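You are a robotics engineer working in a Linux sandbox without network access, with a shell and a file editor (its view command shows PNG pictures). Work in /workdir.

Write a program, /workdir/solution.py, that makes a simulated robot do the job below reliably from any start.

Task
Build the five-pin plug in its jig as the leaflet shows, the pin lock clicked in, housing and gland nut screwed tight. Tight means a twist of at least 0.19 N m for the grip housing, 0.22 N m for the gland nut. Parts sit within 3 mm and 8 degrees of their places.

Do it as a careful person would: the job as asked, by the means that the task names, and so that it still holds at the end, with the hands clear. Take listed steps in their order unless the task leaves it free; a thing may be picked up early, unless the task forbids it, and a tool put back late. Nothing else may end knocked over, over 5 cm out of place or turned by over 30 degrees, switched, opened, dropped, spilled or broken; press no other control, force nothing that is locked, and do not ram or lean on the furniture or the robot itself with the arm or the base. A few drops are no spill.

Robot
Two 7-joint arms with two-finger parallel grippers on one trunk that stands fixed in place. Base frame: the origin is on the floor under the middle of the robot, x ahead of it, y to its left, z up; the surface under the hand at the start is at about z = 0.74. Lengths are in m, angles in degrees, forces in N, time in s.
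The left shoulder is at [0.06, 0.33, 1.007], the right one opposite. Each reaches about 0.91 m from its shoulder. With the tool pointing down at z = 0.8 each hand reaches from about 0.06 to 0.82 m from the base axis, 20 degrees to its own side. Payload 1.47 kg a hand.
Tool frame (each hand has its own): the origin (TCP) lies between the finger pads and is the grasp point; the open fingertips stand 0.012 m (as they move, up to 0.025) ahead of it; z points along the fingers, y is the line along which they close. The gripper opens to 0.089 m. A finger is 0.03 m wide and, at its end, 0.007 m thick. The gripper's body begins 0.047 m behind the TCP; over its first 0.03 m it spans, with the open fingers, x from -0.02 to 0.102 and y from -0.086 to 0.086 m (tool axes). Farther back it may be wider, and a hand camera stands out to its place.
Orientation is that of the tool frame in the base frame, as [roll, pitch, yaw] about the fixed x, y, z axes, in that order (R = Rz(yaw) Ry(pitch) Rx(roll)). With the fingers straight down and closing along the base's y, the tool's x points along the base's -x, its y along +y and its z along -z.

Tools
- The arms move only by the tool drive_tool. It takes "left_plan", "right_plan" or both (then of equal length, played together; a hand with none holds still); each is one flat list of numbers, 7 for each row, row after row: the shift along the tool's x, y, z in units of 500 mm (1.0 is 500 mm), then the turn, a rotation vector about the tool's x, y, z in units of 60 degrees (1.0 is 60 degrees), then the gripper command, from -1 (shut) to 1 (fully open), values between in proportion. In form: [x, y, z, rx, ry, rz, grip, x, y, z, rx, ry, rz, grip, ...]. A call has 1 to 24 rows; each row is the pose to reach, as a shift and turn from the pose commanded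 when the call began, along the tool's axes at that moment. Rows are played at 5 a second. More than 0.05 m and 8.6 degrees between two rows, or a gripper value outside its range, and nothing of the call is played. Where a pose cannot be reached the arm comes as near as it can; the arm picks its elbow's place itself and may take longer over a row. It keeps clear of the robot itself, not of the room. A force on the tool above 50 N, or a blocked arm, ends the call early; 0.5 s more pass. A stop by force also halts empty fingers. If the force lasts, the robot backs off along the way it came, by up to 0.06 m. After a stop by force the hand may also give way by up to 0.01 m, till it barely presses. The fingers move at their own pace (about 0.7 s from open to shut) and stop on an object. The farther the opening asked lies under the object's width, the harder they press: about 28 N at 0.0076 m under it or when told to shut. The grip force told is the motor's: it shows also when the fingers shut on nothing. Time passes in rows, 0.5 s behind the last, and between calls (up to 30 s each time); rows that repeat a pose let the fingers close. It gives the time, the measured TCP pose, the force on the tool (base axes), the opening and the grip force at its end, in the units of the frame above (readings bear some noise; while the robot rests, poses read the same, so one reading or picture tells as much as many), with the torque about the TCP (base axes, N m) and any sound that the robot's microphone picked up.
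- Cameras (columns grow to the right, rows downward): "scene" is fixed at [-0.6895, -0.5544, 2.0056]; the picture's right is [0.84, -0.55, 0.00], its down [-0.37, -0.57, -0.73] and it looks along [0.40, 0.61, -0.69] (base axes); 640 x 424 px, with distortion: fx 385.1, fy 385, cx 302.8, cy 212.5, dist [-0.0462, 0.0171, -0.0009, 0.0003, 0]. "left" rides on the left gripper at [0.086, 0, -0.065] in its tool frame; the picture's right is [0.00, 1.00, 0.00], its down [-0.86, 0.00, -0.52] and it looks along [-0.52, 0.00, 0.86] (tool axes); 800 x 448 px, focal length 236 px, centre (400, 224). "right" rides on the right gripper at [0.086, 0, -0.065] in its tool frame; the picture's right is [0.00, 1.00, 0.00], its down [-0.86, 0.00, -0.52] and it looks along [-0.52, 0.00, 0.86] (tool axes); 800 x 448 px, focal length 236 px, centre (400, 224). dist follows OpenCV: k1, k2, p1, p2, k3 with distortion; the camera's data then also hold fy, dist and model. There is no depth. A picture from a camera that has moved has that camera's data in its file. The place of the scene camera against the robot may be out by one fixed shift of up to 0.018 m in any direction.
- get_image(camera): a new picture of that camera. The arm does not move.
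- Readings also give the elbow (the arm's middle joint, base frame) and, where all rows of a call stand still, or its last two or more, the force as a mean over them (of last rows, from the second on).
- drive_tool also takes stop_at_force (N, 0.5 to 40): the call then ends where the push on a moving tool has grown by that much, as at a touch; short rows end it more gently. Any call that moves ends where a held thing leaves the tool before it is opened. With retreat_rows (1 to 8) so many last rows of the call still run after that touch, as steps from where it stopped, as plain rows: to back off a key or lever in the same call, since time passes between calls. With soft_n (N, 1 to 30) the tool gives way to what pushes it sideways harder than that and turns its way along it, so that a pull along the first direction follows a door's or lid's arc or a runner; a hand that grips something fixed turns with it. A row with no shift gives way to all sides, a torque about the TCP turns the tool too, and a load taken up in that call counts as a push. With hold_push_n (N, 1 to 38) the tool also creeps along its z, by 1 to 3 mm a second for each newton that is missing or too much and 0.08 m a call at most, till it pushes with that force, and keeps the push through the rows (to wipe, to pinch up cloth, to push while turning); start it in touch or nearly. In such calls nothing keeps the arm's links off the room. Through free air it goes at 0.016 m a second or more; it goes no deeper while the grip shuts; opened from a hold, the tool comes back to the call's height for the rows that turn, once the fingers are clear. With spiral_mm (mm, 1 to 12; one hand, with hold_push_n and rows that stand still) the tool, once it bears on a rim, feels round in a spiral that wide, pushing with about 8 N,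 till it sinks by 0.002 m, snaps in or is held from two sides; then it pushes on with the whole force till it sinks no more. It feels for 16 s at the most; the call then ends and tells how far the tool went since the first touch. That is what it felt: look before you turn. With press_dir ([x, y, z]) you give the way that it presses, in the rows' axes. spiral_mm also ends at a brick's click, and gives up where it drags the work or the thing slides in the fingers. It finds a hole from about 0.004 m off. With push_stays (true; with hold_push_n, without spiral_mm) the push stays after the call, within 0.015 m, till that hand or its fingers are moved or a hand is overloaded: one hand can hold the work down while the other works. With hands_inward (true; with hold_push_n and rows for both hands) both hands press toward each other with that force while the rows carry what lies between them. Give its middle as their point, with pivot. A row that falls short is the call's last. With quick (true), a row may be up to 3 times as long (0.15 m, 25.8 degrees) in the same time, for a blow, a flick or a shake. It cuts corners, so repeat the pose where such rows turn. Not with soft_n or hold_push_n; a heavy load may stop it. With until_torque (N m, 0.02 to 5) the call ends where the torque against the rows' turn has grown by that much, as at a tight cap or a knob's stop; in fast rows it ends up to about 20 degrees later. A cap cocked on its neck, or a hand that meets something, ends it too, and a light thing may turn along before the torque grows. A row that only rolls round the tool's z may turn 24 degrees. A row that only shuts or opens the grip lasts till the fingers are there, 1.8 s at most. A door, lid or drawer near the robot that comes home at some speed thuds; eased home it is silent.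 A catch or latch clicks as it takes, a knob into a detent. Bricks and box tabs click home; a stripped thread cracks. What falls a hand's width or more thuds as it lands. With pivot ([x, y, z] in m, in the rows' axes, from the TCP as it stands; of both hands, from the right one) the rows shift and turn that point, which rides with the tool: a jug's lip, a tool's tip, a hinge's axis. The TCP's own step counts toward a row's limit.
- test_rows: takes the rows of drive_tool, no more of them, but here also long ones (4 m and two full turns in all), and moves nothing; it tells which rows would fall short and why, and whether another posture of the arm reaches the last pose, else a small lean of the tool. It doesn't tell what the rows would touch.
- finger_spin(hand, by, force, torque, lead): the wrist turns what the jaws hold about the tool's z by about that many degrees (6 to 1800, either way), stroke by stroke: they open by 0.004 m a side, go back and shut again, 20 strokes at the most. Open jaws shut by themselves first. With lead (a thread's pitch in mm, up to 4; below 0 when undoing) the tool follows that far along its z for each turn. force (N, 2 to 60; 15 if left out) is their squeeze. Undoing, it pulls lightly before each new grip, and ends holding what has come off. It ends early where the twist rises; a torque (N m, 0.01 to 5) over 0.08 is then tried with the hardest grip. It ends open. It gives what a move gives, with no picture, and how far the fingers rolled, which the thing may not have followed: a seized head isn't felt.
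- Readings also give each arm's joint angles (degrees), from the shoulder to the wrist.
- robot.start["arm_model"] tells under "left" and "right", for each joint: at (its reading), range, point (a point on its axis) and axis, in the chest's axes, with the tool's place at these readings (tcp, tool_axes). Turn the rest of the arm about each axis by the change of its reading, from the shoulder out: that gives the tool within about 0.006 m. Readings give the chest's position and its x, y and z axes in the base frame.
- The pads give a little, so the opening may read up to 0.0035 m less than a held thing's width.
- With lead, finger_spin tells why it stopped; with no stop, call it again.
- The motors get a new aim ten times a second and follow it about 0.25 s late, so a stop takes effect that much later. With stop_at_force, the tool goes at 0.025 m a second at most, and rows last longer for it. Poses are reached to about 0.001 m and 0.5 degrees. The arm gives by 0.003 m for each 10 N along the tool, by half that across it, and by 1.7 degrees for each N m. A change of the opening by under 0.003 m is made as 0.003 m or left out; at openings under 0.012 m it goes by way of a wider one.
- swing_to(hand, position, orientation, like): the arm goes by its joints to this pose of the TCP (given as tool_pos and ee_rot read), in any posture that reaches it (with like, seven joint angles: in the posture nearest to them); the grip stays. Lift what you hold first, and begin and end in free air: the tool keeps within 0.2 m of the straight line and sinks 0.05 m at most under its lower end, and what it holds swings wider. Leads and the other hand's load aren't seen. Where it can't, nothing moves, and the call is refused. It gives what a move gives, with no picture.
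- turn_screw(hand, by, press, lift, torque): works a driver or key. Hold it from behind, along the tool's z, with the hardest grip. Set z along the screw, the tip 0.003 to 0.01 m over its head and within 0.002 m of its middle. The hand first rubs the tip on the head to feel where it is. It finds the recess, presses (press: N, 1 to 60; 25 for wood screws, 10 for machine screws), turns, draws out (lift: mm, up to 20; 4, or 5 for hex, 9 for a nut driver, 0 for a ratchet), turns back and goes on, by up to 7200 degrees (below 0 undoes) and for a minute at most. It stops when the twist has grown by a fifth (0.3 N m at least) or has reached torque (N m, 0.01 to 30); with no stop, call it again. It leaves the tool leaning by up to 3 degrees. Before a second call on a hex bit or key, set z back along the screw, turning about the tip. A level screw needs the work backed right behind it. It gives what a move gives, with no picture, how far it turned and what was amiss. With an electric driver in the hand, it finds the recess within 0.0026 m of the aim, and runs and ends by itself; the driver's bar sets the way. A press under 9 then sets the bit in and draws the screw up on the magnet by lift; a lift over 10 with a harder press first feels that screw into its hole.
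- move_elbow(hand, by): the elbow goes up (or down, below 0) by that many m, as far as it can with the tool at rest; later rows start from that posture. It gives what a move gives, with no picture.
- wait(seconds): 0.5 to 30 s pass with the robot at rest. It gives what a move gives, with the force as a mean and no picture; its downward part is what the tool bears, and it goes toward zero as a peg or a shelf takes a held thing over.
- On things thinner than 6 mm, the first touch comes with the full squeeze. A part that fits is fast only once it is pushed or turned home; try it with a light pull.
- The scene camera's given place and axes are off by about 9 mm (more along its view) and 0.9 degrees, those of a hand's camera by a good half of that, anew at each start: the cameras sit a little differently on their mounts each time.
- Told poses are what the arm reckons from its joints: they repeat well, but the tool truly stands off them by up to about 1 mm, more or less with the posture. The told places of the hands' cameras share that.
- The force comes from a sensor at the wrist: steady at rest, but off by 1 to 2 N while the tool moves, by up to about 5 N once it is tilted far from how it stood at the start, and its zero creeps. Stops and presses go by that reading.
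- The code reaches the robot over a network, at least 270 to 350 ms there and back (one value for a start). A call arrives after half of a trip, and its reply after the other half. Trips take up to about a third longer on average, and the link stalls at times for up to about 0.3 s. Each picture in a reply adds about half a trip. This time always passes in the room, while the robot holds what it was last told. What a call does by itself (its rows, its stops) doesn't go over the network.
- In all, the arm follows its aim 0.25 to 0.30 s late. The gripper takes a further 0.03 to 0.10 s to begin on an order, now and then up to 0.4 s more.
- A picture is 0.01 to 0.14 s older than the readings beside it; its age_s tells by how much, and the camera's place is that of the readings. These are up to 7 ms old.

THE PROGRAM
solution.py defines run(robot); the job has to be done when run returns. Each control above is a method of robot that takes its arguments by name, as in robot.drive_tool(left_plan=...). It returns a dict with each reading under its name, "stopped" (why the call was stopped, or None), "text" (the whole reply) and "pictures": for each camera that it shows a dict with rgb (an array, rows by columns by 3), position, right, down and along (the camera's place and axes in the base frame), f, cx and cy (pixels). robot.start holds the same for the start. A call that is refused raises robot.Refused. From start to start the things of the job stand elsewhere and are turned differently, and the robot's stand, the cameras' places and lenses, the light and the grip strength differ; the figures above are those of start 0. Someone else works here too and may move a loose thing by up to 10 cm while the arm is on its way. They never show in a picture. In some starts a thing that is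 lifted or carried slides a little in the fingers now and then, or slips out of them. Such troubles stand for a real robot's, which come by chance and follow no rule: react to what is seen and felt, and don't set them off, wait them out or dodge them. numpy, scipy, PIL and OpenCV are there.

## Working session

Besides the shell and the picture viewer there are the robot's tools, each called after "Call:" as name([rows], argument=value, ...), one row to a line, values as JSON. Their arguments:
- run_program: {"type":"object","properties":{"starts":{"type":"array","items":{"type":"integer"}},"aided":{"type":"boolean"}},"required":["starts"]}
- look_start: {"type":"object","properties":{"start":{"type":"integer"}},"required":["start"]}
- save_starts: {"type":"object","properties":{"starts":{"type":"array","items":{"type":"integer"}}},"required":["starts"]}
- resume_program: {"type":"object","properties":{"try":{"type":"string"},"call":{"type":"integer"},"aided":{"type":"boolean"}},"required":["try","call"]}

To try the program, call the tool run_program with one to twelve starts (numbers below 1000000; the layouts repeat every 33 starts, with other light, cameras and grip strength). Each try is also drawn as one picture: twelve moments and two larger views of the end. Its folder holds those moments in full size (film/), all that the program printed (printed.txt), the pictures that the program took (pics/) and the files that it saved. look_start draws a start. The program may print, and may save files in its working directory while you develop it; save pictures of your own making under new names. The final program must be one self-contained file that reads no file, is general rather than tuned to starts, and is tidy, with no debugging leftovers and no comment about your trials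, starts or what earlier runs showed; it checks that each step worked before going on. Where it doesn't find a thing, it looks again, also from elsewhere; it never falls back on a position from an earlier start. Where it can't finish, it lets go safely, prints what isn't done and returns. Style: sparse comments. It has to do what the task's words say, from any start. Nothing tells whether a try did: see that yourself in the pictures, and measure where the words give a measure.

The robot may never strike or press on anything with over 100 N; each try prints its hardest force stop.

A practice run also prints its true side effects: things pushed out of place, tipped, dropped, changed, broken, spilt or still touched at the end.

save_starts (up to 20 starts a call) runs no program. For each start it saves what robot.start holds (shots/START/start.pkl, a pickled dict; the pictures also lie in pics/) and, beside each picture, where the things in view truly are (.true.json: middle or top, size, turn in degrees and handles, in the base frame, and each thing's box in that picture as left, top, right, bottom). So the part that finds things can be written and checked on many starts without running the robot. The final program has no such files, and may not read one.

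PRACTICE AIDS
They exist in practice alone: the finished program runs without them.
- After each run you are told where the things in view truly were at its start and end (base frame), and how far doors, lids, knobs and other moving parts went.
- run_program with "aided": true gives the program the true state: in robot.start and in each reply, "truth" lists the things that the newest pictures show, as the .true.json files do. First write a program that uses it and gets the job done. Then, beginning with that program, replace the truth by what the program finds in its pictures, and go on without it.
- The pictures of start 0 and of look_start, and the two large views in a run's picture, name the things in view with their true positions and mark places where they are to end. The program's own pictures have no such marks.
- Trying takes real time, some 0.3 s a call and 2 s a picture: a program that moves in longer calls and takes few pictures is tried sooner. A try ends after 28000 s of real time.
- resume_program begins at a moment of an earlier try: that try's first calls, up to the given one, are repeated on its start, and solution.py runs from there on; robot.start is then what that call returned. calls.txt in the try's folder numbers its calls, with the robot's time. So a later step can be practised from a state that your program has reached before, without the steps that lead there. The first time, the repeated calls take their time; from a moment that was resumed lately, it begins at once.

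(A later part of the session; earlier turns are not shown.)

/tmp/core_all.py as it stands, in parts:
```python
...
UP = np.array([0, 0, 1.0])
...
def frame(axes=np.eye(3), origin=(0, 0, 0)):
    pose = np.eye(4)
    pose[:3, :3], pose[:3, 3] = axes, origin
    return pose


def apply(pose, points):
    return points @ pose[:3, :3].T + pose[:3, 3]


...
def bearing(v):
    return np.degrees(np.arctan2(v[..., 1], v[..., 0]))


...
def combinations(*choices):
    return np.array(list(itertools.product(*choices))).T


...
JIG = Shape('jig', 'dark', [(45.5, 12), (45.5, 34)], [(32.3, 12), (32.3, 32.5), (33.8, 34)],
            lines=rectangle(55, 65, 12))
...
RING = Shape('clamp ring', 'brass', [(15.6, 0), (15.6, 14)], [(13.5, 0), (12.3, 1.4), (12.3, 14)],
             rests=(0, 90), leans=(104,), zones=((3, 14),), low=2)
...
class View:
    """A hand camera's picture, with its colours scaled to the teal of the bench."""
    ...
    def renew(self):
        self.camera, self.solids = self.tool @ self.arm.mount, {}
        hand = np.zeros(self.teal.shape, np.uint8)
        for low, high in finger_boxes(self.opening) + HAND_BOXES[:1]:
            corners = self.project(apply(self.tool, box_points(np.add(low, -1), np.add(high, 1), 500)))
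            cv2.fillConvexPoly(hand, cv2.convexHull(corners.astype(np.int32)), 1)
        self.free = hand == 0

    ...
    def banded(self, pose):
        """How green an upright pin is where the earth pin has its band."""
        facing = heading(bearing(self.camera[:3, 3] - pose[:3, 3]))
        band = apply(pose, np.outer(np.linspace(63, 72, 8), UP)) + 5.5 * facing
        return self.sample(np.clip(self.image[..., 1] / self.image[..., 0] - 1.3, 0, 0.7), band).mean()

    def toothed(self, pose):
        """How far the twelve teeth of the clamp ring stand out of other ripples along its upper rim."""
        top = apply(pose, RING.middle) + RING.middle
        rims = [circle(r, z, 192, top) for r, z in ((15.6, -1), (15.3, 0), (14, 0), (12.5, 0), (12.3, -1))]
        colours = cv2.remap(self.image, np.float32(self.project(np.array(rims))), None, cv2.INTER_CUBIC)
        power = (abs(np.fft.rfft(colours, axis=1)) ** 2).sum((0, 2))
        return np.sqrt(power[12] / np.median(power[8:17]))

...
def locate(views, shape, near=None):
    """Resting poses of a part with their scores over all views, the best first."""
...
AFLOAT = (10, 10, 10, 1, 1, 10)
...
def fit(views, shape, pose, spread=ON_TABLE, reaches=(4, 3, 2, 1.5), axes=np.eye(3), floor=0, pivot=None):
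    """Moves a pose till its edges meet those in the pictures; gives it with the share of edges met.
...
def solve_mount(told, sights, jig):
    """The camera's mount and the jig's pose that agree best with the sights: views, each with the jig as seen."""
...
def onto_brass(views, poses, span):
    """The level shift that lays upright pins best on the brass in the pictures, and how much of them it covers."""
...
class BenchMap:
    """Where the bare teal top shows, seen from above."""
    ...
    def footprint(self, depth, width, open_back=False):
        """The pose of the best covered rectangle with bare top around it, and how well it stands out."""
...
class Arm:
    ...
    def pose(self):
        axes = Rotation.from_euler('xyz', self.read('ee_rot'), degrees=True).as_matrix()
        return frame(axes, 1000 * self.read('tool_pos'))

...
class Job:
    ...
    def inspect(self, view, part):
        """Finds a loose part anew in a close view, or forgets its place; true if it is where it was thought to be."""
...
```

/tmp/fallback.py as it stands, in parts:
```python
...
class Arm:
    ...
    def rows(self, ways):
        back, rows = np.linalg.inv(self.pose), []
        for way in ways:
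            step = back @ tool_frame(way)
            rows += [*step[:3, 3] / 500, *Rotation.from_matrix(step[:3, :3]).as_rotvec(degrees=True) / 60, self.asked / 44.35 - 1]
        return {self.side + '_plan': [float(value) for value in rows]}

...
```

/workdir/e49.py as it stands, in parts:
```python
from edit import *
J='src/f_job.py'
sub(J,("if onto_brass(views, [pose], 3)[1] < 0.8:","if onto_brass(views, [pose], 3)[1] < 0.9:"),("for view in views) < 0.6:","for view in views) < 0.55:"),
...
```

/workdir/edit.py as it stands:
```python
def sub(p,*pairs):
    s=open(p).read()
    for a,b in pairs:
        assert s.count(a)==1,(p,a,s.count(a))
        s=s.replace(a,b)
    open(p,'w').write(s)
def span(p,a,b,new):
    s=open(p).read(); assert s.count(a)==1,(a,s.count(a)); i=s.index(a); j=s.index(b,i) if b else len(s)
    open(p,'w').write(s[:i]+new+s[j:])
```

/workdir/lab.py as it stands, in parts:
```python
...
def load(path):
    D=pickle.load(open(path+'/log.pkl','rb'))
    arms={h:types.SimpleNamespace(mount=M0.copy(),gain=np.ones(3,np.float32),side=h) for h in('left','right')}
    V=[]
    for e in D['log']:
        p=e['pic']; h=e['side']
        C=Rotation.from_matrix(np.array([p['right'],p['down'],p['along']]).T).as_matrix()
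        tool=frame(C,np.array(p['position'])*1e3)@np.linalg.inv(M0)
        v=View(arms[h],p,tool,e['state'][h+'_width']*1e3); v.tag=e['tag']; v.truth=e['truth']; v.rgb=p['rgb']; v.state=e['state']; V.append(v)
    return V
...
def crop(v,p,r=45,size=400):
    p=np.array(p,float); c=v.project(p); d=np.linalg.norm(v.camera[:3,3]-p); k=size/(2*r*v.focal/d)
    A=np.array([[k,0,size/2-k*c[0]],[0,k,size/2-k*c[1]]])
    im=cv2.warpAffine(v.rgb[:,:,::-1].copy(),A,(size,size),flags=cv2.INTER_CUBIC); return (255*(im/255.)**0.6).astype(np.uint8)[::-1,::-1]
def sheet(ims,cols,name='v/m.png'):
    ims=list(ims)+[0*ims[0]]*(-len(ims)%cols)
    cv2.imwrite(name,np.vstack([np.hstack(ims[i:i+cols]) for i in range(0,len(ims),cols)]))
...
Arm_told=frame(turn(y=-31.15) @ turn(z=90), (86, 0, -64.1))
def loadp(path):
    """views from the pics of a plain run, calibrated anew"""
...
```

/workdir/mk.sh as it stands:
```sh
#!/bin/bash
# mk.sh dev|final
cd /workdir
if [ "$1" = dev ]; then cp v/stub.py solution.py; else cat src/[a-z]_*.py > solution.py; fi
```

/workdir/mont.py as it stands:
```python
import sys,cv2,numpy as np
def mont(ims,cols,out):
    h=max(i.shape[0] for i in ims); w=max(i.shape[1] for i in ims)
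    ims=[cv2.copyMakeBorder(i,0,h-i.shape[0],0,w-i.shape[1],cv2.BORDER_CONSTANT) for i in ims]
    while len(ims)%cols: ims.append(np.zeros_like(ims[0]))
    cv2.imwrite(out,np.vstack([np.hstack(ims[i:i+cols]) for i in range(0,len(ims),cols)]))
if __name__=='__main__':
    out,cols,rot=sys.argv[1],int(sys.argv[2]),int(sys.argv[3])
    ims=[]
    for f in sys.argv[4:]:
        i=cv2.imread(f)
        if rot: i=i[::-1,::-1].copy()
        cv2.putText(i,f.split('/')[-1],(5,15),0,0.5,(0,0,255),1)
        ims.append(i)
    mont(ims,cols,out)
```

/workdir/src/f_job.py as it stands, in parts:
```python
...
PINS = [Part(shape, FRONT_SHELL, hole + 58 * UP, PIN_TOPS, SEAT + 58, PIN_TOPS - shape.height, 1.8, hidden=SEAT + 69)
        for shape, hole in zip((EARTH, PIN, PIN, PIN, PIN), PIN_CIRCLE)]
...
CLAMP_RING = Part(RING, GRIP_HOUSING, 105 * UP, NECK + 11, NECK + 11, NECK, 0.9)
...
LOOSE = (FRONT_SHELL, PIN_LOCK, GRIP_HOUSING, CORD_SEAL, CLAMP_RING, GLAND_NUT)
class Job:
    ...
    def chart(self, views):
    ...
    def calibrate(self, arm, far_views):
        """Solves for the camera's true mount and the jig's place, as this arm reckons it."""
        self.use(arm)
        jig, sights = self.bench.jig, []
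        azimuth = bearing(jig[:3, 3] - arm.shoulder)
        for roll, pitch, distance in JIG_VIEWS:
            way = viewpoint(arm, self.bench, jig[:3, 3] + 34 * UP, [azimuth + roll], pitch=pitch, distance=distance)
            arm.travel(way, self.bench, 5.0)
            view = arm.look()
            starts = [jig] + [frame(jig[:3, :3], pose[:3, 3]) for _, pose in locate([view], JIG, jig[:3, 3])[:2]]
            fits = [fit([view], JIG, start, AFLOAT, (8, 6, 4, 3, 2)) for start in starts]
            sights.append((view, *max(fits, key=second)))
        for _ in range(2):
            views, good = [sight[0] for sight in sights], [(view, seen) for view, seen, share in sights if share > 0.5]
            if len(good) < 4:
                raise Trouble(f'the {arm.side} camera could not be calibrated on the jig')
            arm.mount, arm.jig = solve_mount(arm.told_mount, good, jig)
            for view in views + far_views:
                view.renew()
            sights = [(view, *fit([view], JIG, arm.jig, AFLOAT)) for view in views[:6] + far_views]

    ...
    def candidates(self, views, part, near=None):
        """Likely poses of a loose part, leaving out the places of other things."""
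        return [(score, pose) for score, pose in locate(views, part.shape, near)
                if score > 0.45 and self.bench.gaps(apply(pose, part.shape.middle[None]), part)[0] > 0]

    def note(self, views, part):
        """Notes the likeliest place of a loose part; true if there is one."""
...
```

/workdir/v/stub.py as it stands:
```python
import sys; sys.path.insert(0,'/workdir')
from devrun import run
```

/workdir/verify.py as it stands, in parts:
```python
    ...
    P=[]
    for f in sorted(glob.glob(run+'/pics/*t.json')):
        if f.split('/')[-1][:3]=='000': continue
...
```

View /workdir/v/m061.png

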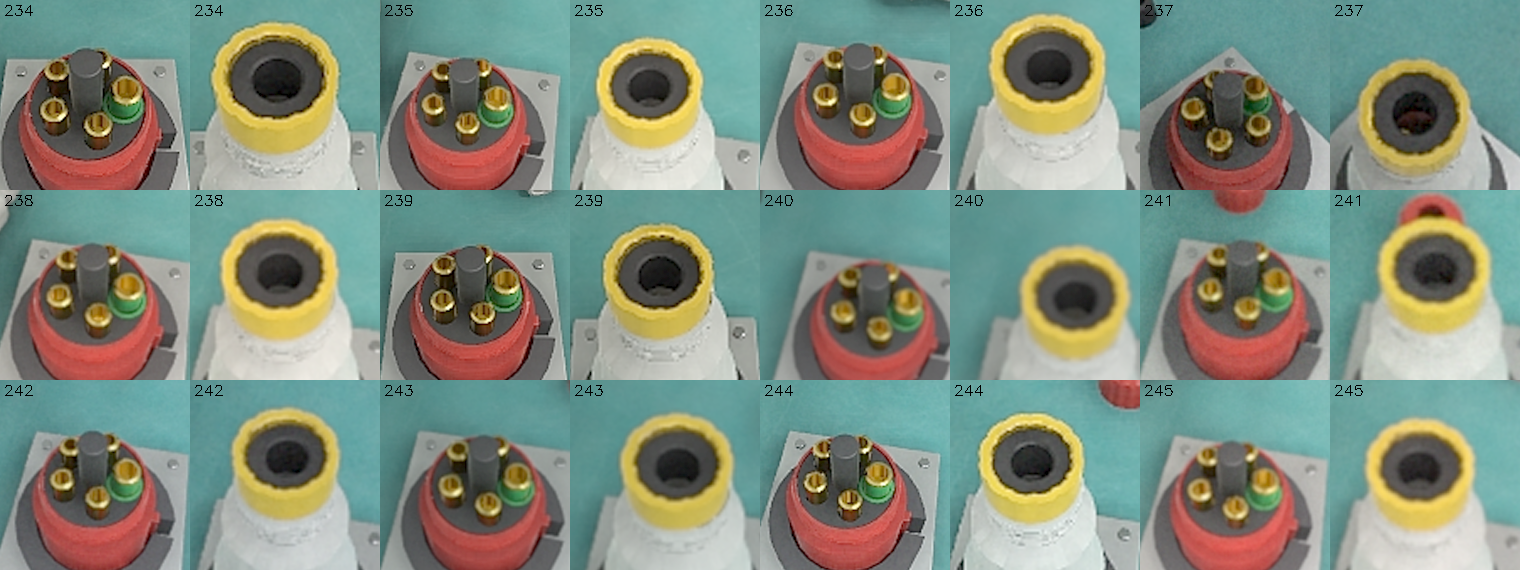

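View /workdir/runs/061_start239/film.png

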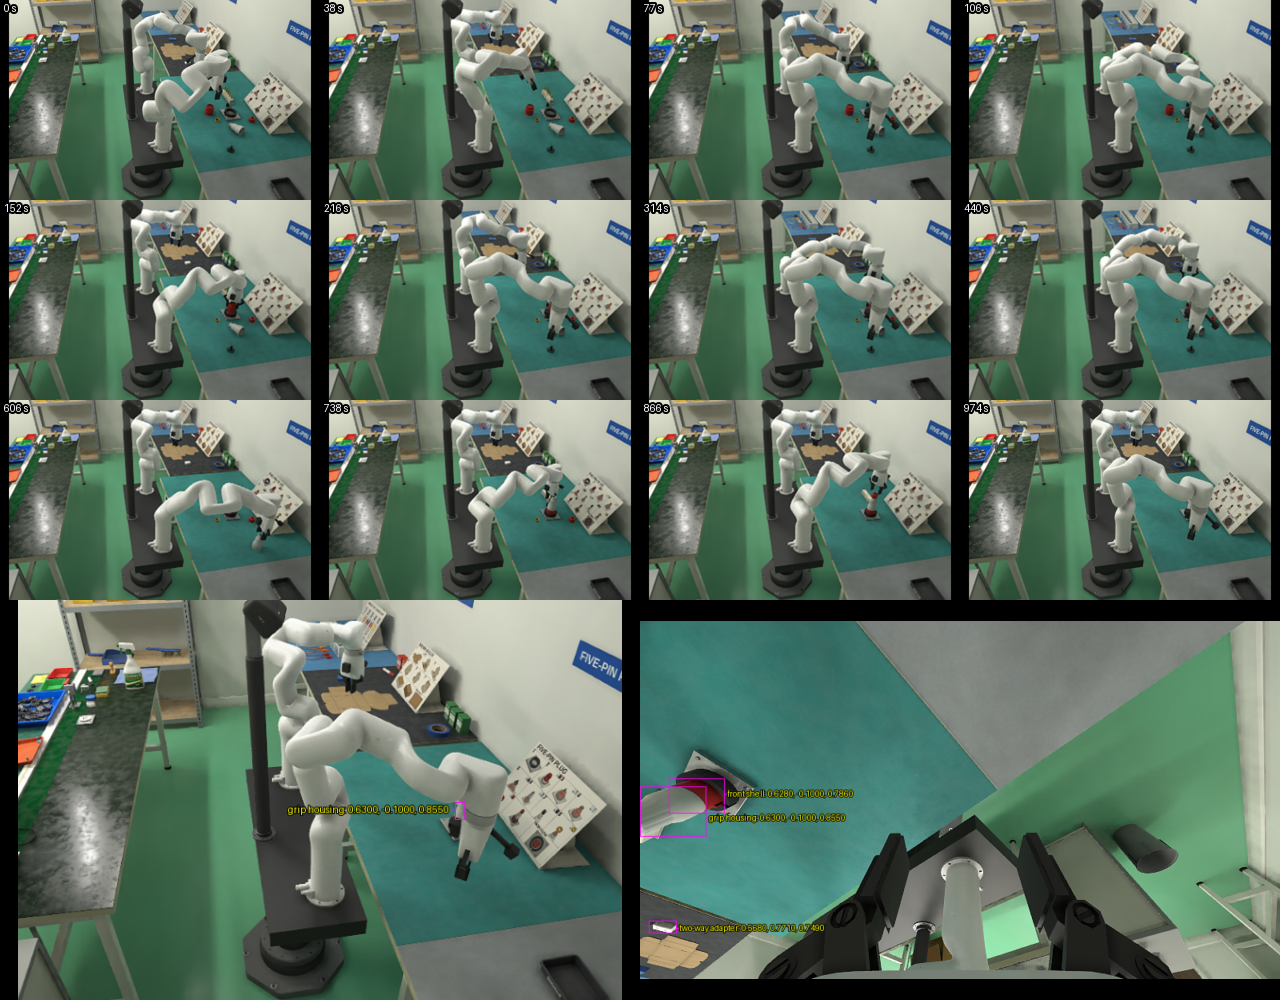

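```bash
cd /workdir && cat > nuts.py <<'EOF'
"""last look at the nut of each run"""
from lab import *
from PIL import Image
ims=[]
for run in sorted(sum((glob.glob(f'runs/{a}_*') for a in sys.argv[1:]),[])):
    f=sorted(glob.glob(run+'/pics/*t.json'))[-1]
    p=json.load(open(f)); C=Rotation.from_matrix(np.array([p['right'],p['down'],p['along']]).T).as_matrix()
    T=frame(C,np.array(p['position'])*1e3)@np.linalg.inv(Arm_told); jig=np.round(apply(T,np.array([8,0,75.]))/10)*10
    p['rgb']=np.array(Image.open(f[:-4]+'png').convert('RGB'))
    v=View(types.SimpleNamespace(mount=Arm_told,gain=np.ones(3,np.float32)),p,T,70); v.rgb=p['rgb']
    im=crop(v,np.r_[jig[:2],890],r=50,size=170).copy(); cv2.putText(im,run[-3:],(3,15),0,0.5,(0,0,0),1); ims.append(im)
sheet(ims,8)
EOF
python3 nuts.py 060 061; cp v/m.png v/nuts.png; ls runs/061_start244/pics | head -70 | tr '\n' ' '; grep -n "def loadp" -A22 lab.py
```

```text
000_left.json 000_left.png 000_right.json 000_right.png 000_scene.json 000_scene.png 006_left.json 006_left.png 009_left.json 009_left.png 011_left.json 011_left.png 014_left.json 014_left.png 020_right.json 020_right.png 023_right.json 023_right.png 025_right.json 025_right.png 028_right.json 028_right.png 033_right.json 033_right.png 036_right.json 036_right.png 038_right.json 038_right.png 041_right.json 041_right.png 043_right.json 043_right.png 046_right.json 046_right.png 052_left.json 052_left.png 054_left.json 054_left.png 057_left.json 057_left.png 059_left.json 059_left.png 062_left.json 062_left.png 064_left.json 064_left.png 071_left.json 071_left.png 073_left.json 073_left.png 076_left.json 076_left.png 078_left.json 078_left.png 084_right.json 084_right.png 087_right.json 087_right.png 089_right.json 089_right.png 092_right.json 092_right.png 097_right.json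 097_right.png 100_right.json 100_right.png 102_right.json 102_right.png 104_right.json 104_right.png 68:def loadp(path):
69-    """views from the pics of a plain run, calibrated anew"""
70-    from PIL import Image
71-    arms={h:types.SimpleNamespace(mount=Arm_told.copy(),gain=np.ones(3,np.float32),side=h) for h in('left','right')}; V={}
72-    for f in sorted(glob.glob(path+'/pics/*.json')):
73-        n,h=f.split('/')[-1][:-5].split('_')
74-        if n=='000' or h=='scene': continue
75-        p=json.load(open(f)); p['rgb']=np.array(Image.open(f[:-4]+'png').convert('RGB'))
76-        C=Rotation.from_matrix(np.array([p['right'],p['down'],p['along']]).T).as_matrix()
77-        v=View(arms[h],p,frame(C,np.array(p['position'])*1e3)@np.linalg.inv(Arm_told),70); v.rgb=p['rgb']; V[int(n)]=v
78-    return V
79-class Log:
80-    """lazy views of a dev run"""
81-    def __init__(s,run):
82-        s.E=pickle.load(open(f'/workdir/runs/{run}/log.pkl','rb'))['log']; s.c={}
83-        s.arms={h:types.SimpleNamespace(mount=None,gain=np.ones(3,np.float32),side=h) for h in('left','right')}
84-    def __len__(s): return len(s.E)
85-    def __getitem__(s,i):
86-        if i not in s.c:
87-            e=s.E[i]; p=e['pic']; a=s.arms[e['side']]; a.mount=e['mount']
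88-            C=Rotation.from_matrix(np.array([p['right'],p['down'],p['along']]).T).as_matrix()
89-            tool=frame(C,np.array(p['position'])*1e3)@np.linalg.inv(Arm_told); tool[:3,3]+=e['offset']
90-            v=View(a,p,tool,e['state'][e['side']+'_width']*1e3); v.tag,v.truth,v.rgb,v.fits,v.on_plug=e['tag'],e['truth'],p['rgb'],e.get('fits',[]),e.get('on_plug')
```

View /workdir/v/nuts.png

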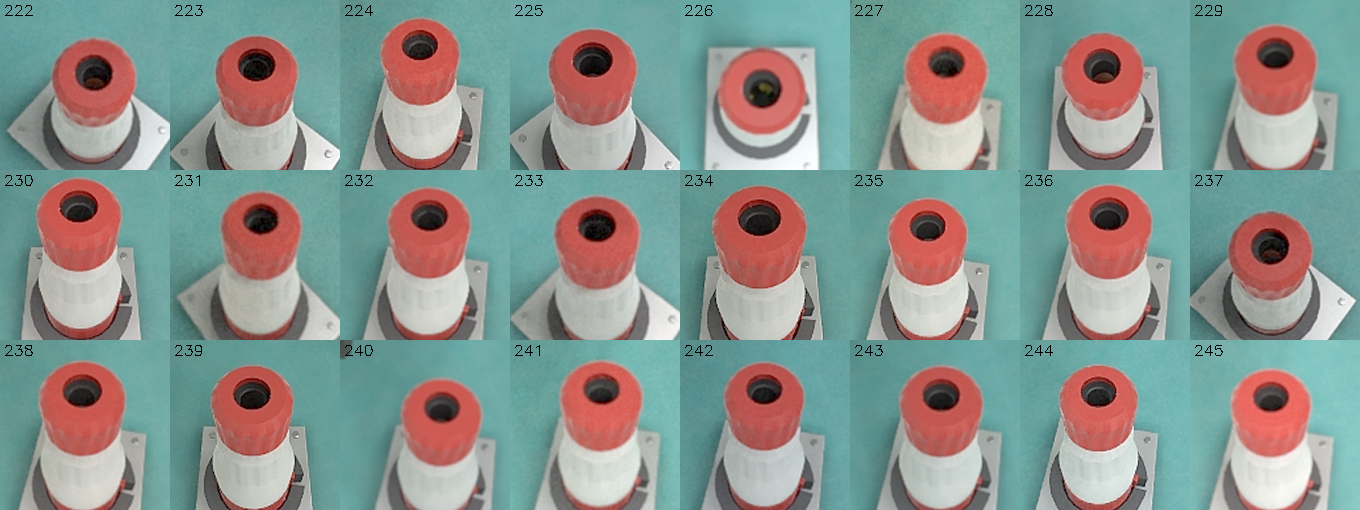

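```bash
cd /workdir && cat > t51.py <<'EOF'
from lab import *
V=loadp('runs/061_start244'); K=sorted(V); print(K[:42])
far=[V[k] for k in K[:8]]
for v in far: v.opening=88.7; v.renew()
m=BenchMap(far); jig,a=m.footprint(110,130); print('jig',jig[:3,3],bearing(jig[:3,0]),a)
ims=[]
for name,ks in (('right',K[8:14]),('left',K[14:20])):
    for k in ks:
        view=V[k]; view.opening=88.7; view.renew()
        starts=[jig]+[frame(jig[:3,:3],pose[:3,3]) for _,pose in locate([view],JIG,jig[:3,3])[:2]]
        fits=[fit([view],JIG,s,AFLOAT,(8,6,4,3,2)) for s in starts]
        print(name,k,[(np.round(s[:3,3]).tolist(),np.round(p[:3,3]).tolist(),round(sh,2)) for s,(p,sh) in zip(starts,fits)])
        ims.append(crop(view,jig[:3,3]+20*UP,r=110,size=250))
sheet(ims,6)
EOF
python3 t51.py
```

```text
[6, 9, 11, 14, 20, 23, 25, 28, 33, 36, 38, 41, 43, 46, 52, 54, 57, 59, 62, 64, 71, 73, 76, 78, 84, 87, 89, 92, 97, 100, 102, 104, 107, 109, 114, 117, 119, 121, 124, 126, 130, 132]
jig [628. -56. 740.] 0.0 0.80974746
right 33 [([628.0, -56.0, 740.0], [629.0, -57.0, 738.0], np.float64(0.31)), ([645.0, -47.0, 728.0], [640.0, -46.0, 734.0], np.float64(0.84)), ([651.0, -59.0, 728.0], [653.0, -59.0, 728.0], np.float64(0.27))]
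right 36 [([628.0, -56.0, 740.0], [635.0, -56.0, 731.0], np.float64(0.77)), ([636.0, -57.0, 728.0], [635.0, -56.0, 731.0], np.float64(0.77)), ([642.0, -66.0, 728.0], [642.0, -69.0, 714.0], np.float64(0.34))]
right 38 [([628.0, -56.0, 740.0], [627.0, -56.0, 729.0], np.float64(0.82)), ([627.0, -58.0, 728.0], [627.0, -56.0, 729.0], np.float64(0.81))]
right 41 [([628.0, -56.0, 740.0], [626.0, -57.0, 731.0], np.float64(0.82)), ([628.0, -60.0, 728.0], [626.0, -57.0, 731.0], np.float64(0.82))]
right 43 [([628.0, -56.0, 740.0], [621.0, -47.0, 732.0], np.float64(0.74)), ([624.0, -49.0, 728.0], [621.0, -47.0, 732.0], np.float64(0.75))]
right 46 [([628.0, -56.0, 740.0], [629.0, -53.0, 732.0], np.float64(0.36)), ([630.0, -40.0, 728.0], [629.0, -40.0, 731.0], np.float64(0.82)), ([636.0, -47.0, 728.0], [634.0, -39.0, 720.0], np.float64(0.38))]
left 52 [([628.0, -56.0, 740.0], [625.0, -50.0, 741.0], np.float64(0.22)), ([628.0, -49.0, 728.0], [622.0, -39.0, 748.0], np.float64(0.8)), ([629.0, -51.0, 728.0], [622.0, -39.0, 748.0], np.float64(0.8))]
left 54 [([628.0, -56.0, 740.0], [624.0, -55.0, 733.0], np.float64(0.37))]
left 57 [([628.0, -56.0, 740.0], [632.0, -54.0, 742.0], np.float64(0.44)), ([635.0, -50.0, 728.0], [636.0, -53.0, 731.0], np.float64(0.28)), ([627.0, -55.0, 728.0], [630.0, -56.0, 735.0], np.float64(0.39))]
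left 59 [([628.0, -56.0, 740.0], [631.0, -55.0, 734.0], np.float64(0.42))]
left 62 [([628.0, -56.0, 740.0], [628.0, -60.0, 752.0], np.float64(0.79)), ([636.0, -54.0, 728.0], [633.0, -60.0, 739.0], np.float64(0.33)), ([632.0, -50.0, 728.0], [631.0, -54.0, 727.0], np.float64(0.18))]
left 64 [([628.0, -56.0, 740.0], [623.0, -54.0, 745.0], np.float64(0.44))]
```

View /workdir/v/m.png

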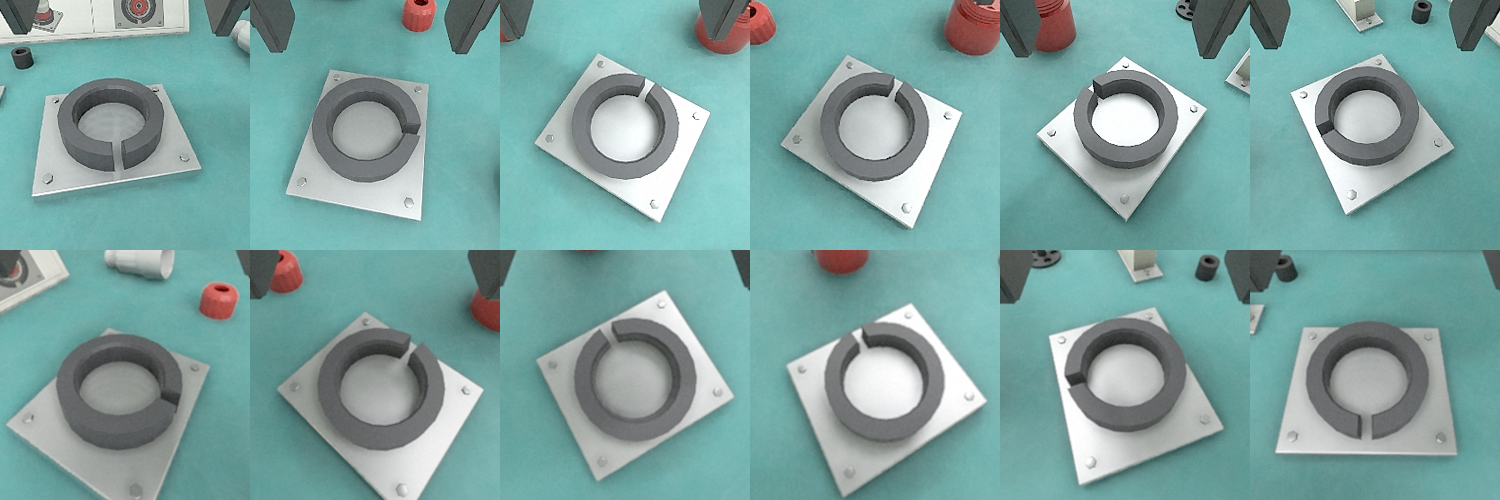

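```bash
cd /workdir && cat > t52.py <<'EOF'
from lab import *
from PIL import Image
def loadn(path,n):
    arms={h:types.SimpleNamespace(mount=Arm_told.copy(),gain=np.ones(3,np.float32),side=h) for h in('left','right')}; V=[]
    for f in sorted(glob.glob(path+'/pics/*.json')):
        k,h=f.split('/')[-1][:-5].split('_')
        if k=='000' or h=='scene': continue
        p=json.load(open(f)); p['rgb']=np.array(Image.open(f[:-4]+'png').convert('RGB'))
        C=Rotation.from_matrix(np.array([p['right'],p['down'],p['along']]).T).as_matrix()
        V.append(View(arms[h],p,frame(C,np.array(p['position'])*1e3)@np.linalg.inv(Arm_told),88.7))
        if len(V)==n: break
    return V
if __name__=='__main__':
  runs=sorted(glob.glob('runs/056_*')+glob.glob('runs/06[01]_*'))[int(sys.argv[1])::2]
  for run in runs:
    V=loadn(run,20); jig,a=BenchMap(V[:8]).footprint(110,130); out=[]
    for vs in (V[8:14],V[14:20]):
        old=[];new=[];t=0
        for view in vs:
            starts=[jig]+[frame(jig[:3,:3],pose[:3,3]) for _,pose in locate([view],JIG,jig[:3,3])[:2]]
            old.append(max(fit([view],JIG,s,AFLOAT,(8,6,4,3,2))[1] for s in starts))
            t0=time.time()
            starts=[frame(origin=view.camera[:3,:3]@d)@jig for d in itertools.product((-10,0,10),(-10,0,10),(-12,0,12))]
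            new.append(max(fit([view],JIG,s,AFLOAT,(8,6,4,3,2))[1] for s in starts)); t+=time.time()-t0
        out.append(f"old {sum(np.array(old)>0.5)} new {sum(np.array(new)>0.5)} min {min(new):.2f} {t/6:.1f}s")
    print(run[-3:],' | '.join(out),flush=True)
EOF
for k in 0 1; do OMP_NUM_THREADS=1 timeout 560 python3 t52.py $k > /tmp/t52_$k.txt 2>&1 & done; wait; sort /tmp/t52_?.txt
```

```text
210 old 6 new 6 min 0.77 0.5s | old 6 new 6 min 0.76 0.5s
211 old 6 new 6 min 0.73 0.5s | old 6 new 6 min 0.81 0.5s
212 old 6 new 6 min 0.72 0.5s | old 6 new 6 min 0.80 0.5s
213 old 5 new 6 min 0.77 0.5s | old 4 new 6 min 0.71 0.5s
214 old 6 new 6 min 0.76 0.5s | old 6 new 6 min 0.80 0.5s
215 old 6 new 6 min 0.76 0.5s | old 6 new 6 min 0.79 0.5s
216 old 6 new 6 min 0.76 0.5s | old 6 new 6 min 0.80 0.5s
217 old 6 new 6 min 0.71 0.5s | old 6 new 6 min 0.78 0.5s
218 old 6 new 6 min 0.76 0.5s | old 6 new 6 min 0.77 0.5s
219 old 6 new 6 min 0.73 0.5s | old 6 new 6 min 0.79 0.5s
220 old 6 new 6 min 0.72 0.5s | old 6 new 6 min 0.79 0.5s
221 old 6 new 6 min 0.71 0.5s | old 6 new 6 min 0.80 0.5s
222 old 5 new 6 min 0.76 0.4s | old 6 new 6 min 0.81 0.5s
223 old 6 new 6 min 0.74 0.5s | old 6 new 6 min 0.76 0.5s
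224 old 6 new 6 min 0.75 0.5s | old 6 new 6 min 0.78 0.5s
225 old 6 new 6 min 0.77 0.5s | old 6 new 6 min 0.75 0.5s
226 old 6 new 6 min 0.81 0.4s | old 6 new 6 min 0.81 0.4s
227 old 6 new 6 min 0.78 0.5s | old 6 new 6 min 0.80 0.5s
228 old 6 new 6 min 0.79 0.5s | old 6 new 6 min 0.77 0.5s
229 old 6 new 6 min 0.75 0.5s | old 6 new 6 min 0.77 0.5s
230 old 6 new 6 min 0.73 0.5s | old 6 new 6 min 0.79 0.5s
231 old 6 new 6 min 0.79 0.4s | old 6 new 6 min 0.81 0.5s
232 old 6 new 6 min 0.75 0.5s | old 6 new 6 min 0.80 0.5s
233 old 6 new 6 min 0.76 0.5s | old 6 new 6 min 0.79 0.5s
234 old 6 new 6 min 0.69 0.5s | old 6 new 6 min 0.76 0.4s
235 old 6 new 6 min 0.74 0.5s | old 6 new 6 min 0.80 0.5s
236 old 6 new 6 min 0.73 0.4s | old 6 new 6 min 0.79 0.4s
237 old 5 new 6 min 0.77 0.4s | old 6 new 6 min 0.74 0.4s
238 old 6 new 6 min 0.72 0.5s | old 6 new 6 min 0.75 0.5s
239 old 6 new 6 min 0.76 0.5s | old 6 new 6 min 0.79 0.4s
240 old 6 new 6 min 0.75 0.5s | old 6 new 6 min 0.77 0.5s
241 old 6 new 6 min 0.77 0.5s | old 6 new 6 min 0.79 0.4s
242 old 6 new 6 min 0.76 0.4s | old 6 new 6 min 0.79 0.5s
243 old 6 new 6 min 0.77 0.4s | old 6 new 6 min 0.76 0.4s
244 old 6 new 6 min 0.75 0.5s | old 2 new 6 min 0.80 0.4s
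245 old 6 new 6 min 0.77 0.5s | old 6 new 6 min 0.79 0.5s
```

```bash
cd /workdir && python3 - <<'EOF'
from edit import *
sub('src/f_job.py',("""            starts = [jig] + [frame(jig[:3, :3], pose[:3, 3]) for _, pose in locate([view], JIG, jig[:3, 3])[:2]]
            fits = [fit([view], JIG, start, AFLOAT, (8, 6, 4, 3, 2)) for start in starts]
""","""            shifts = view.camera[:3, :3] @ combinations((-10, 0, 10), (-10, 0, 10), (-12, 0, 12))
            fits = [fit([view], JIG, frame(origin=shift) @ jig, AFLOAT, (8, 6, 4, 3, 2)) for shift in shifts.T]
"""))
EOF
cat > t53.py <<'EOF'
from t52 import *
def truth(n):
    T=[]
    for f in glob.glob(f'shots/{n%33}/pics/*.true.json'): T+=[t for t in json.load(open(f))['things'] if t['name'] not in [u['name'] for u in T]]
    return {t['name']:t for t in T}
runs=sorted(glob.glob('runs/056_*')+glob.glob('runs/06[01]_*'))[int(sys.argv[1])::2]
for run in runs:
    if run.endswith('244'): continue
    V=loadn(run,200); far=V[:8]; m=BenchMap(far); jig,a=m.footprint(110,130); jigs=[]
    for vs in (V[8:14],V[14:20]):
        arm=vs[0].arm; sights=[]
        for view in vs:
            shifts = view.camera[:3, :3] @ combinations((-10, 0, 10), (-10, 0, 10), (-12, 0, 12))
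            sights.append((view,*max([fit([view], JIG, frame(origin=shift) @ jig, AFLOAT, (8, 6, 4, 3, 2)) for shift in shifts.T],key=second)))
        fv=[v for v in far if v.arm is arm]
        for _ in range(2):
            good=[(v,s) for v,s,sh in sights if sh>0.5]
            arm.mount,arm.jig=solve_mount(Arm_told,good,jig)
            for v in V:
                if v.arm is arm: v.renew()
            sights=[(v,*fit([v],JIG,arm.jig,AFLOAT)) for v in vs+fv]
        jigs.append(arm.jig)
    job=Job.__new__(Job); job.misses=[]; job.placed={}; job.chart(far); m=job.map
    sc=[m.footprint(110,130)[1],m.footprint(38,196)[1],m.footprint(50,420,True)[1]]
    job.bench.jig=jigs[0]; T=truth(int(run[-3:])); errs=[]; mins=[]
    for part in LOOSE:
        c=job.candidates(far,part); job.note(far,part)
        if part.name in T and part in job.bench.things:
            e=np.linalg.norm(apply(job.bench.things[part],part.shape.middle)-np.array(T[part.name]['centre'])*1e3); errs.append(e)
        mins.append(c[0][0] if c else 0)
    views=V[20:22]
    for v in views: v.opening=70; v.renew()
    shift = frame(origin=onto_brass(views, [job.bench.things[pin] for pin in PINS], 14)[0]); found=[]
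    for pin in PINS:
        pose = shift @ job.bench.things[pin]; step, cover = onto_brass(views, [pose], 4); pose[:3, 3] += step
        found.append((np.mean([view.banded(pose) for view in views]), cover))
    b=sorted(f[0] for f in found)
    ring=job.bench.things[CLAMP_RING]; th=[]
    for v in V[22:]:
        if np.linalg.norm(apply(v.tool,np.array([8,0,100.]))-ring[:3,3]-8.5*UP)<5:
            v.opening=60; v.renew(); p,s=fit([v],RING,ring); th.append(round(float(v.toothed(p)),1))
    print(run[-3:],'chart',np.round(sc,2),'jigs %.1f'%np.linalg.norm(jigs[0][:3,3]-jigs[1][:3,3]),'parts min %.2f err %.0f'%(min(mins),max(errs)),'pins cover %.2f band %.2f/%.2f shift %.0f'%(min(f[1] for f in found),b[-1],b[-2],abs(shift[:3,3]).max()),'teeth',th,flush=True)
EOF
for k in 0 1; do OMP_NUM_THREADS=1 timeout 570 python3 t53.py $k > /tmp/t53_$k.txt 2>&1 & done; wait; sort /tmp/t53_?.txt
```

```text
210 chart [0.84 0.89 0.88] jigs 0.7 parts min 0.77 err 2 pins cover 0.97 band 0.54/0.00 shift 2 teeth [5.6]
211 chart [0.86 0.89 0.89] jigs 1.4 parts min 0.77 err 3 pins cover 0.96 band 0.55/0.03 shift 4 teeth [4.7]
212 chart [0.86 0.9  0.96] jigs 0.9 parts min 0.72 err 2 pins cover 0.95 band 0.45/0.02 shift 3 teeth [5.8]
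213 chart [0.82 0.82 0.92] jigs 1.5 parts min 0.72 err 2 pins cover 0.98 band 0.47/0.14 shift 7 teeth [1.0]
214 chart [0.81 0.87 0.9 ] jigs 1.3 parts min 0.76 err 2 pins cover 0.98 band 0.57/0.01 shift 2 teeth [4.7]
215 chart [0.84 0.89 0.95] jigs 1.4 parts min 0.70 err 2 pins cover 0.97 band 0.56/0.00 shift 8 teeth [6.0]
```

```bash
cd /workdir && python3 - <<'EOF'
from edit import *
sub('t53.py',("V=loadn(run,200)","V=loadn(run,22)"),
("""    for v in V[22:]:
        if np.linalg.norm(apply(v.tool,np.array([8,0,100.]))-ring[:3,3]-8.5*UP)<5:
            v.opening=60; v.renew(); p,s=fit([v],RING,ring); th.append(round(float(v.toothed(p)),1))
""","""    for f in sorted(glob.glob(run+'/pics/*t.json'))[24:]:
        p=json.load(open(f)); C=Rotation.from_matrix(np.array([p['right'],p['down'],p['along']]).T).as_matrix(); tool=frame(C,np.array(p['position'])*1e3)@np.linalg.inv(Arm_told)
        if np.linalg.norm(apply(tool,np.array([8,0,100.]))-ring[:3,3]-8.5*UP)<5:
            p['rgb']=np.array(Image.open(f[:-4]+'png').convert('RGB')); v=View(V[0].arm if V[0].arm.side in f else V[4].arm,p,tool,60); v.rgb=p['rgb']
            job.bench.things[CLAMP_RING]=ring; ok=job.inspect(v,CLAMP_RING); p=job.bench.things.get(CLAMP_RING)
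            th.append((ok,p is not None and round(float(v.toothed(p)),1))); cv2.imwrite(f'/tmp/ring_{run[-3:]}.png',crop(v,ring[:3,3]+7*UP,r=30,size=200)[...,::-1])
"""),
("if run.endswith('244'): continue","if run.endswith('244') or (len(sys.argv)>2 and sys.argv[2] not in run): continue"))
EOF
time OMP_NUM_THREADS=1 python3 -m cProfile -s cumtime t53.py 1 213 | head -22 | cut -c1-150; uptime
```

```text
213 chart [0.82 0.82 0.92] jigs 1.5 parts min 0.72 err 2 pins cover 0.98 band 0.47/0.14 shift 7 teeth [(np.True_, 8.1)]
         6735369 function calls (6642713 primitive calls) in 16.429 seconds

   Ordered by: cumulative time

   ncalls  tottime  percall  cumtime  percall filename:lineno(function)
    532/1    0.006    0.000   16.431   16.431 {built-in method builtins.exec}
        1    0.014    0.014   16.431   16.431 t53.py:1(<module>)
      367    0.629    0.002    8.475    0.023 core_all.py:483(fit)
     1792    0.583    0.000    6.365    0.004 core_all.py:426(measure)
       13    0.001    0.000    4.103    0.316 core_all.py:1200(candidates)
       13    0.002    0.000    3.903    0.300 core_all.py:469(locate)
      110    0.000    0.000    3.382    0.031 core_all.py:472(<genexpr>)
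       97    0.026    0.000    3.381    0.035 core_all.py:397(guesses)
     1792    0.968    0.001    3.261    0.002 core_all.py:198(edges)
126374/50982    0.061    0.000    2.968    0.000 {built-in method builtins.max}
     9150    0.054    0.000    2.881    0.000 core_all.py:412(match)
       72    0.005    0.000    2.277    0.032 __init__.py:1(<module>)
        6    0.000    0.000    2.019    0.336 core_all.py:1205(note)
     1948    0.044    0.000    1.898    0.001 {built-in method builtins.sum}
    13171    0.169    0.000    1.865    0.000 core_all.py:361(overlap)
     7168    0.326    0.000    1.764    0.000 core_all.py:438(<genexpr>)
 01:51:30 up 11:30,  0 users,  load average: 2.59, 3.44, 3.07
real	0m16.699s
user	0m15.980s
sys	0m0.287s
```

View /tmp/ring_213.png

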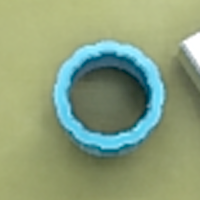

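```bash
cd /workdir && for k in 0 1; do OMP_NUM_THREADS=1 timeout 570 python3 t53.py $k > /tmp/t53_$k.txt 2>&1 & done; wait; sort /tmp/t53_?.txt | sed 's/np.True_/T/g; s/np.False_/F/g'
```

```text
210 chart [0.84 0.89 0.88] jigs 0.7 parts min 0.77 err 2 pins cover 0.97 band 0.54/0.00 shift 2 teeth [(T, 5.6)]
211 chart [0.86 0.89 0.89] jigs 1.4 parts min 0.77 err 3 pins cover 0.96 band 0.55/0.03 shift 4 teeth [(T, 4.7)]
212 chart [0.86 0.9  0.96] jigs 0.9 parts min 0.72 err 2 pins cover 0.95 band 0.45/0.02 shift 3 teeth [(T, 5.9)]
213 chart [0.82 0.82 0.92] jigs 1.5 parts min 0.72 err 2 pins cover 0.98 band 0.47/0.14 shift 7 teeth [(T, 8.1)]
214 chart [0.81 0.87 0.9 ] jigs 1.3 parts min 0.76 err 2 pins cover 0.98 band 0.57/0.01 shift 2 teeth [(T, 4.7)]
215 chart [0.84 0.89 0.95] jigs 1.4 parts min 0.70 err 2 pins cover 0.97 band 0.56/0.00 shift 8 teeth [(T, 6.0)]
216 chart [0.81 0.89 0.93] jigs 1.5 parts min 0.75 err 2 pins cover 0.96 band 0.53/0.00 shift 6 teeth [(T, 3.5)]
217 chart [0.87 0.92 0.92] jigs 1.7 parts min 0.77 err 3 pins cover 0.98 band 0.55/0.00 shift 4 teeth [(T, 5.2)]
218 chart [0.86 0.87 0.93] jigs 0.9 parts min 0.74 err 3 pins cover 0.98 band 0.48/0.03 shift 3 teeth [(T, 5.3)]
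219 chart [0.85 0.9  0.92] jigs 1.0 parts min 0.67 err 3 pins cover 0.98 band 0.47/0.03 shift 4 teeth [(T, 4.7)]
220 chart [0.89 0.87 0.89] jigs 1.4 parts min 0.72 err 2 pins cover 0.98 band 0.58/0.01 shift 4 teeth [(T, 4.1)]
221 chart [0.88 0.95 0.91] jigs 2.3 parts min 0.74 err 3 pins cover 0.97 band 0.51/0.00 shift 3 teeth [(T, 5.2)]
222 chart [0.85 0.87 0.91] jigs 1.5 parts min 0.71 err 2 pins cover 0.96 band 0.49/0.08 shift 5 teeth [(T, 5.8)]
223 chart [0.87 0.9  0.93] jigs 1.6 parts min 0.73 err 2 pins cover 0.97 band 0.48/0.00 shift 8 teeth [(T, 4.8)]
224 chart [0.83 0.96 0.92] jigs 1.3 parts min 0.73 err 3 pins cover 0.97 band 0.51/0.01 shift 1 teeth [(T, 3.9)]
225 chart [0.85 0.86 0.92] jigs 1.1 parts min 0.79 err 2 pins cover 0.98 band 0.45/0.00 shift 6 teeth [(T, 7.6)]
226 chart [0.85 0.86 0.89] jigs 1.7 parts min 0.67 err 1 pins cover 0.97 band 0.48/0.12 shift 2 teeth [(T, 5.5)]
227 chart [0.85 0.87 0.9 ] jigs 1.3 parts min 0.73 err 2 pins cover 0.97 band 0.38/0.00 shift 4 teeth [(T, 3.6)]
228 chart [0.83 0.86 0.9 ] jigs 1.3 parts min 0.69 err 2 pins cover 0.97 band 0.55/0.16 shift 2 teeth [(T, 6.4)]
229 chart [0.87 0.94 0.91] jigs 1.6 parts min 0.69 err 2 pins cover 0.98 band 0.58/0.04 shift 3 teeth [(T, 4.6)]
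230 chart [0.84 0.95 0.92] jigs 1.5 parts min 0.79 err 2 pins cover 0.98 band 0.58/0.00 shift 3 teeth [(T, 4.3)]
231 chart [0.86 0.89 0.89] jigs 1.9 parts min 0.69 err 3 pins cover 0.96 band 0.52/0.00 shift 6 teeth [(T, 4.1)]
232 chart [0.85 0.91 0.89] jigs 0.3 parts min 0.71 err 2 pins cover 0.98 band 0.60/0.00 shift 2 teeth [(T, 6.1)]
233 chart [0.83 0.89 0.91] jigs 1.1 parts min 0.70 err 2 pins cover 0.97 band 0.60/0.00 shift 9 teeth [(T, 5.0)]
234 chart [0.82 0.85 0.92] jigs 1.6 parts min 0.73 err 3 pins cover 0.98 band 0.53/0.01 shift 2 teeth [(T, 5.1)]
235 chart [0.89 0.95 0.9 ] jigs 1.9 parts min 0.75 err 4 pins cover 0.95 band 0.48/0.03 shift 4 teeth [(T, 5.1)]
236 chart [0.85 0.91 0.89] jigs 1.7 parts min 0.74 err 2 pins cover 0.97 band 0.41/0.00 shift 4 teeth [(T, 5.2)]
237 chart [0.87 0.87 0.91] jigs 1.8 parts min 0.71 err 2 pins cover 0.97 band 0.55/0.08 shift 4 teeth [(T, 6.8)]
238 chart [0.88 0.91 0.92] jigs 1.1 parts min 0.77 err 2 pins cover 0.97 band 0.54/0.00 shift 4 teeth [(T, 4.9)]
239 chart [0.83 0.92 0.92] jigs 0.6 parts min 0.71 err 2 pins cover 0.98 band 0.52/0.02 shift 3 teeth [(T, 6.2)]
240 chart [0.87 0.89 0.88] jigs 2.2 parts min 0.72 err 2 pins cover 0.96 band 0.59/0.01 shift 0 teeth [(T, 5.1)]
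241 chart [0.84 0.91 0.91] jigs 1.9 parts min 0.67 err 3 pins cover 0.97 band 0.53/0.02 shift 2 teeth [(T, 3.8)]
242 chart [0.83 0.87 0.89] jigs 1.6 parts min 0.72 err 4 pins cover 0.98 band 0.45/0.02 shift 6 teeth [(T, 5.7)]
243 chart [0.84 0.94 0.9 ] jigs 0.9 parts min 0.76 err 3 pins cover 0.98 band 0.56/0.05 shift 4 teeth [(T, 5.4)]
245 chart [0.84 0.91 0.95] jigs 1.2 parts min 0.70 err 3 pins cover 0.98 band 0.53/0.01 shift 2 teeth [(T, 3.3)]
```

```bash
cd /workdir && cat > t54.py <<'EOF'
from lab import *
from PIL import Image
ims=[]
for run,c in (('061_start237',(538,-80,760)),('061_start240',(505,-403,750))):
    c=np.array(c,float); fs=sorted(glob.glob(f'runs/{run}/pics/*t.json'))[24:]; rows=[]
    for f in fs:
        p=json.load(open(f)); C=Rotation.from_matrix(np.array([p['right'],p['down'],p['along']]).T).as_matrix(); tool=frame(C,np.array(p['position'])*1e3)@np.linalg.inv(Arm_told)
        if np.hypot(*(tool[:3,3]-c)[:2])<120 and tool[2,3]<880: rows.append((f,p,tool))
    print(run,[(r[0].split('/')[-1][:3],np.round(r[2][:3,3]).tolist()) for r in rows])
    for f,p,tool in rows[-4:]:
        p['rgb']=np.array(Image.open(f[:-4]+'png').convert('RGB')); v=View(types.SimpleNamespace(mount=Arm_told,gain=np.ones(3,np.float32)),p,tool,60); v.rgb=p['rgb']
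        im=crop(v,c,r=120,size=300).copy(); cv2.drawMarker(im,(150,150),(255,0,0)); cv2.putText(im,run[-3:]+' '+f.split('/')[-1][:3],(3,15),0,0.5,(0,0,0),1); ims.append(im)
sheet(ims,4)
EOF
python3 t54.py
```

```text
061_start237 [('359', [530.0, -79.0, 867.0]), ('362', [539.0, -80.0, 834.0]), ('401', [585.0, -127.0, 864.0]), ('404', [604.0, -139.0, 835.0]), ('448', [480.0, -128.0, 834.0]), ('465', [471.0, -93.0, 859.0]), ('507', [656.0, -86.0, 821.0])]
061_start240 [('313', [594.0, -351.0, 797.0]), ('320', [586.0, -350.0, 864.0]), ('323', [592.0, -358.0, 817.0]), ('377', [501.0, -410.0, 852.0]), ('380', [503.0, -404.0, 820.0]), ('418', [585.0, -401.0, 852.0]), ('421', [585.0, -409.0, 820.0])]
```

View /workdir/v/m.png

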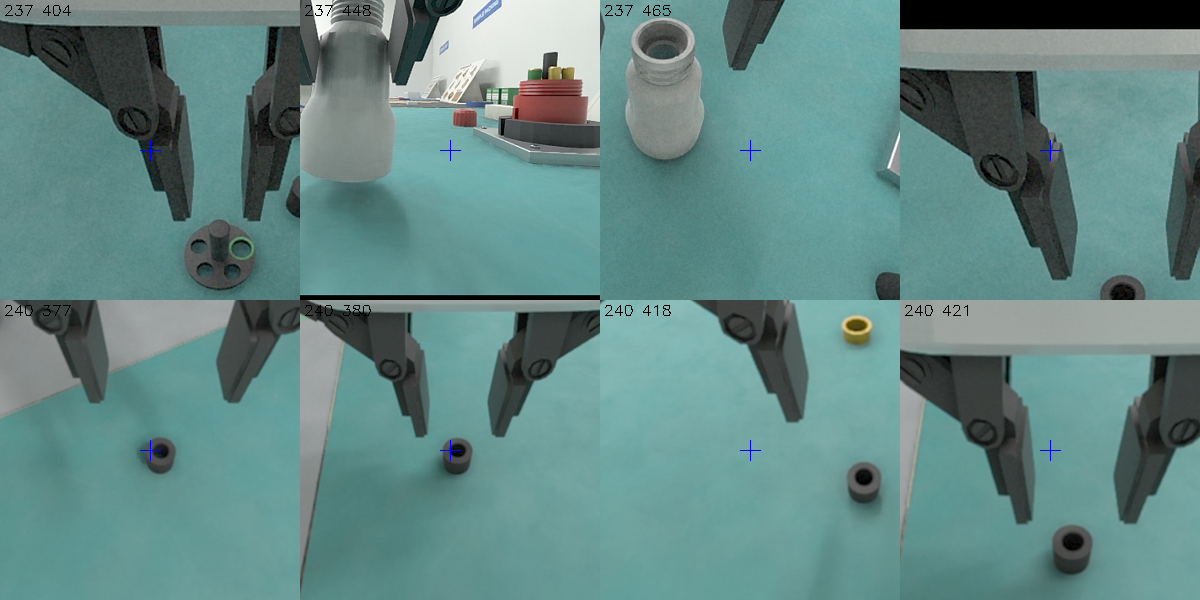

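```bash
cd /workdir && ./mk.sh final && python3 -m py_compile solution.py && awk 'length>120' solution.py && cp solution.py v/cand5.py && diff v/cand4.py v/cand5.py
```

```text
1149,1150c1149,1150
<             starts = [jig] + [frame(jig[:3, :3], pose[:3, 3]) for _, pose in locate([view], JIG, jig[:3, 3])[:2]]
<             fits = [fit([view], JIG, start, AFLOAT, (8, 6, 4, 3, 2)) for start in starts]
---
>             shifts = view.camera[:3, :3] @ combinations((-10, 0, 10), (-10, 0, 10), (-12, 0, 12))
>             fits = [fit([view], JIG, frame(origin=shift) @ jig, AFLOAT, (8, 6, 4, 3, 2)) for shift in shifts.T]
```

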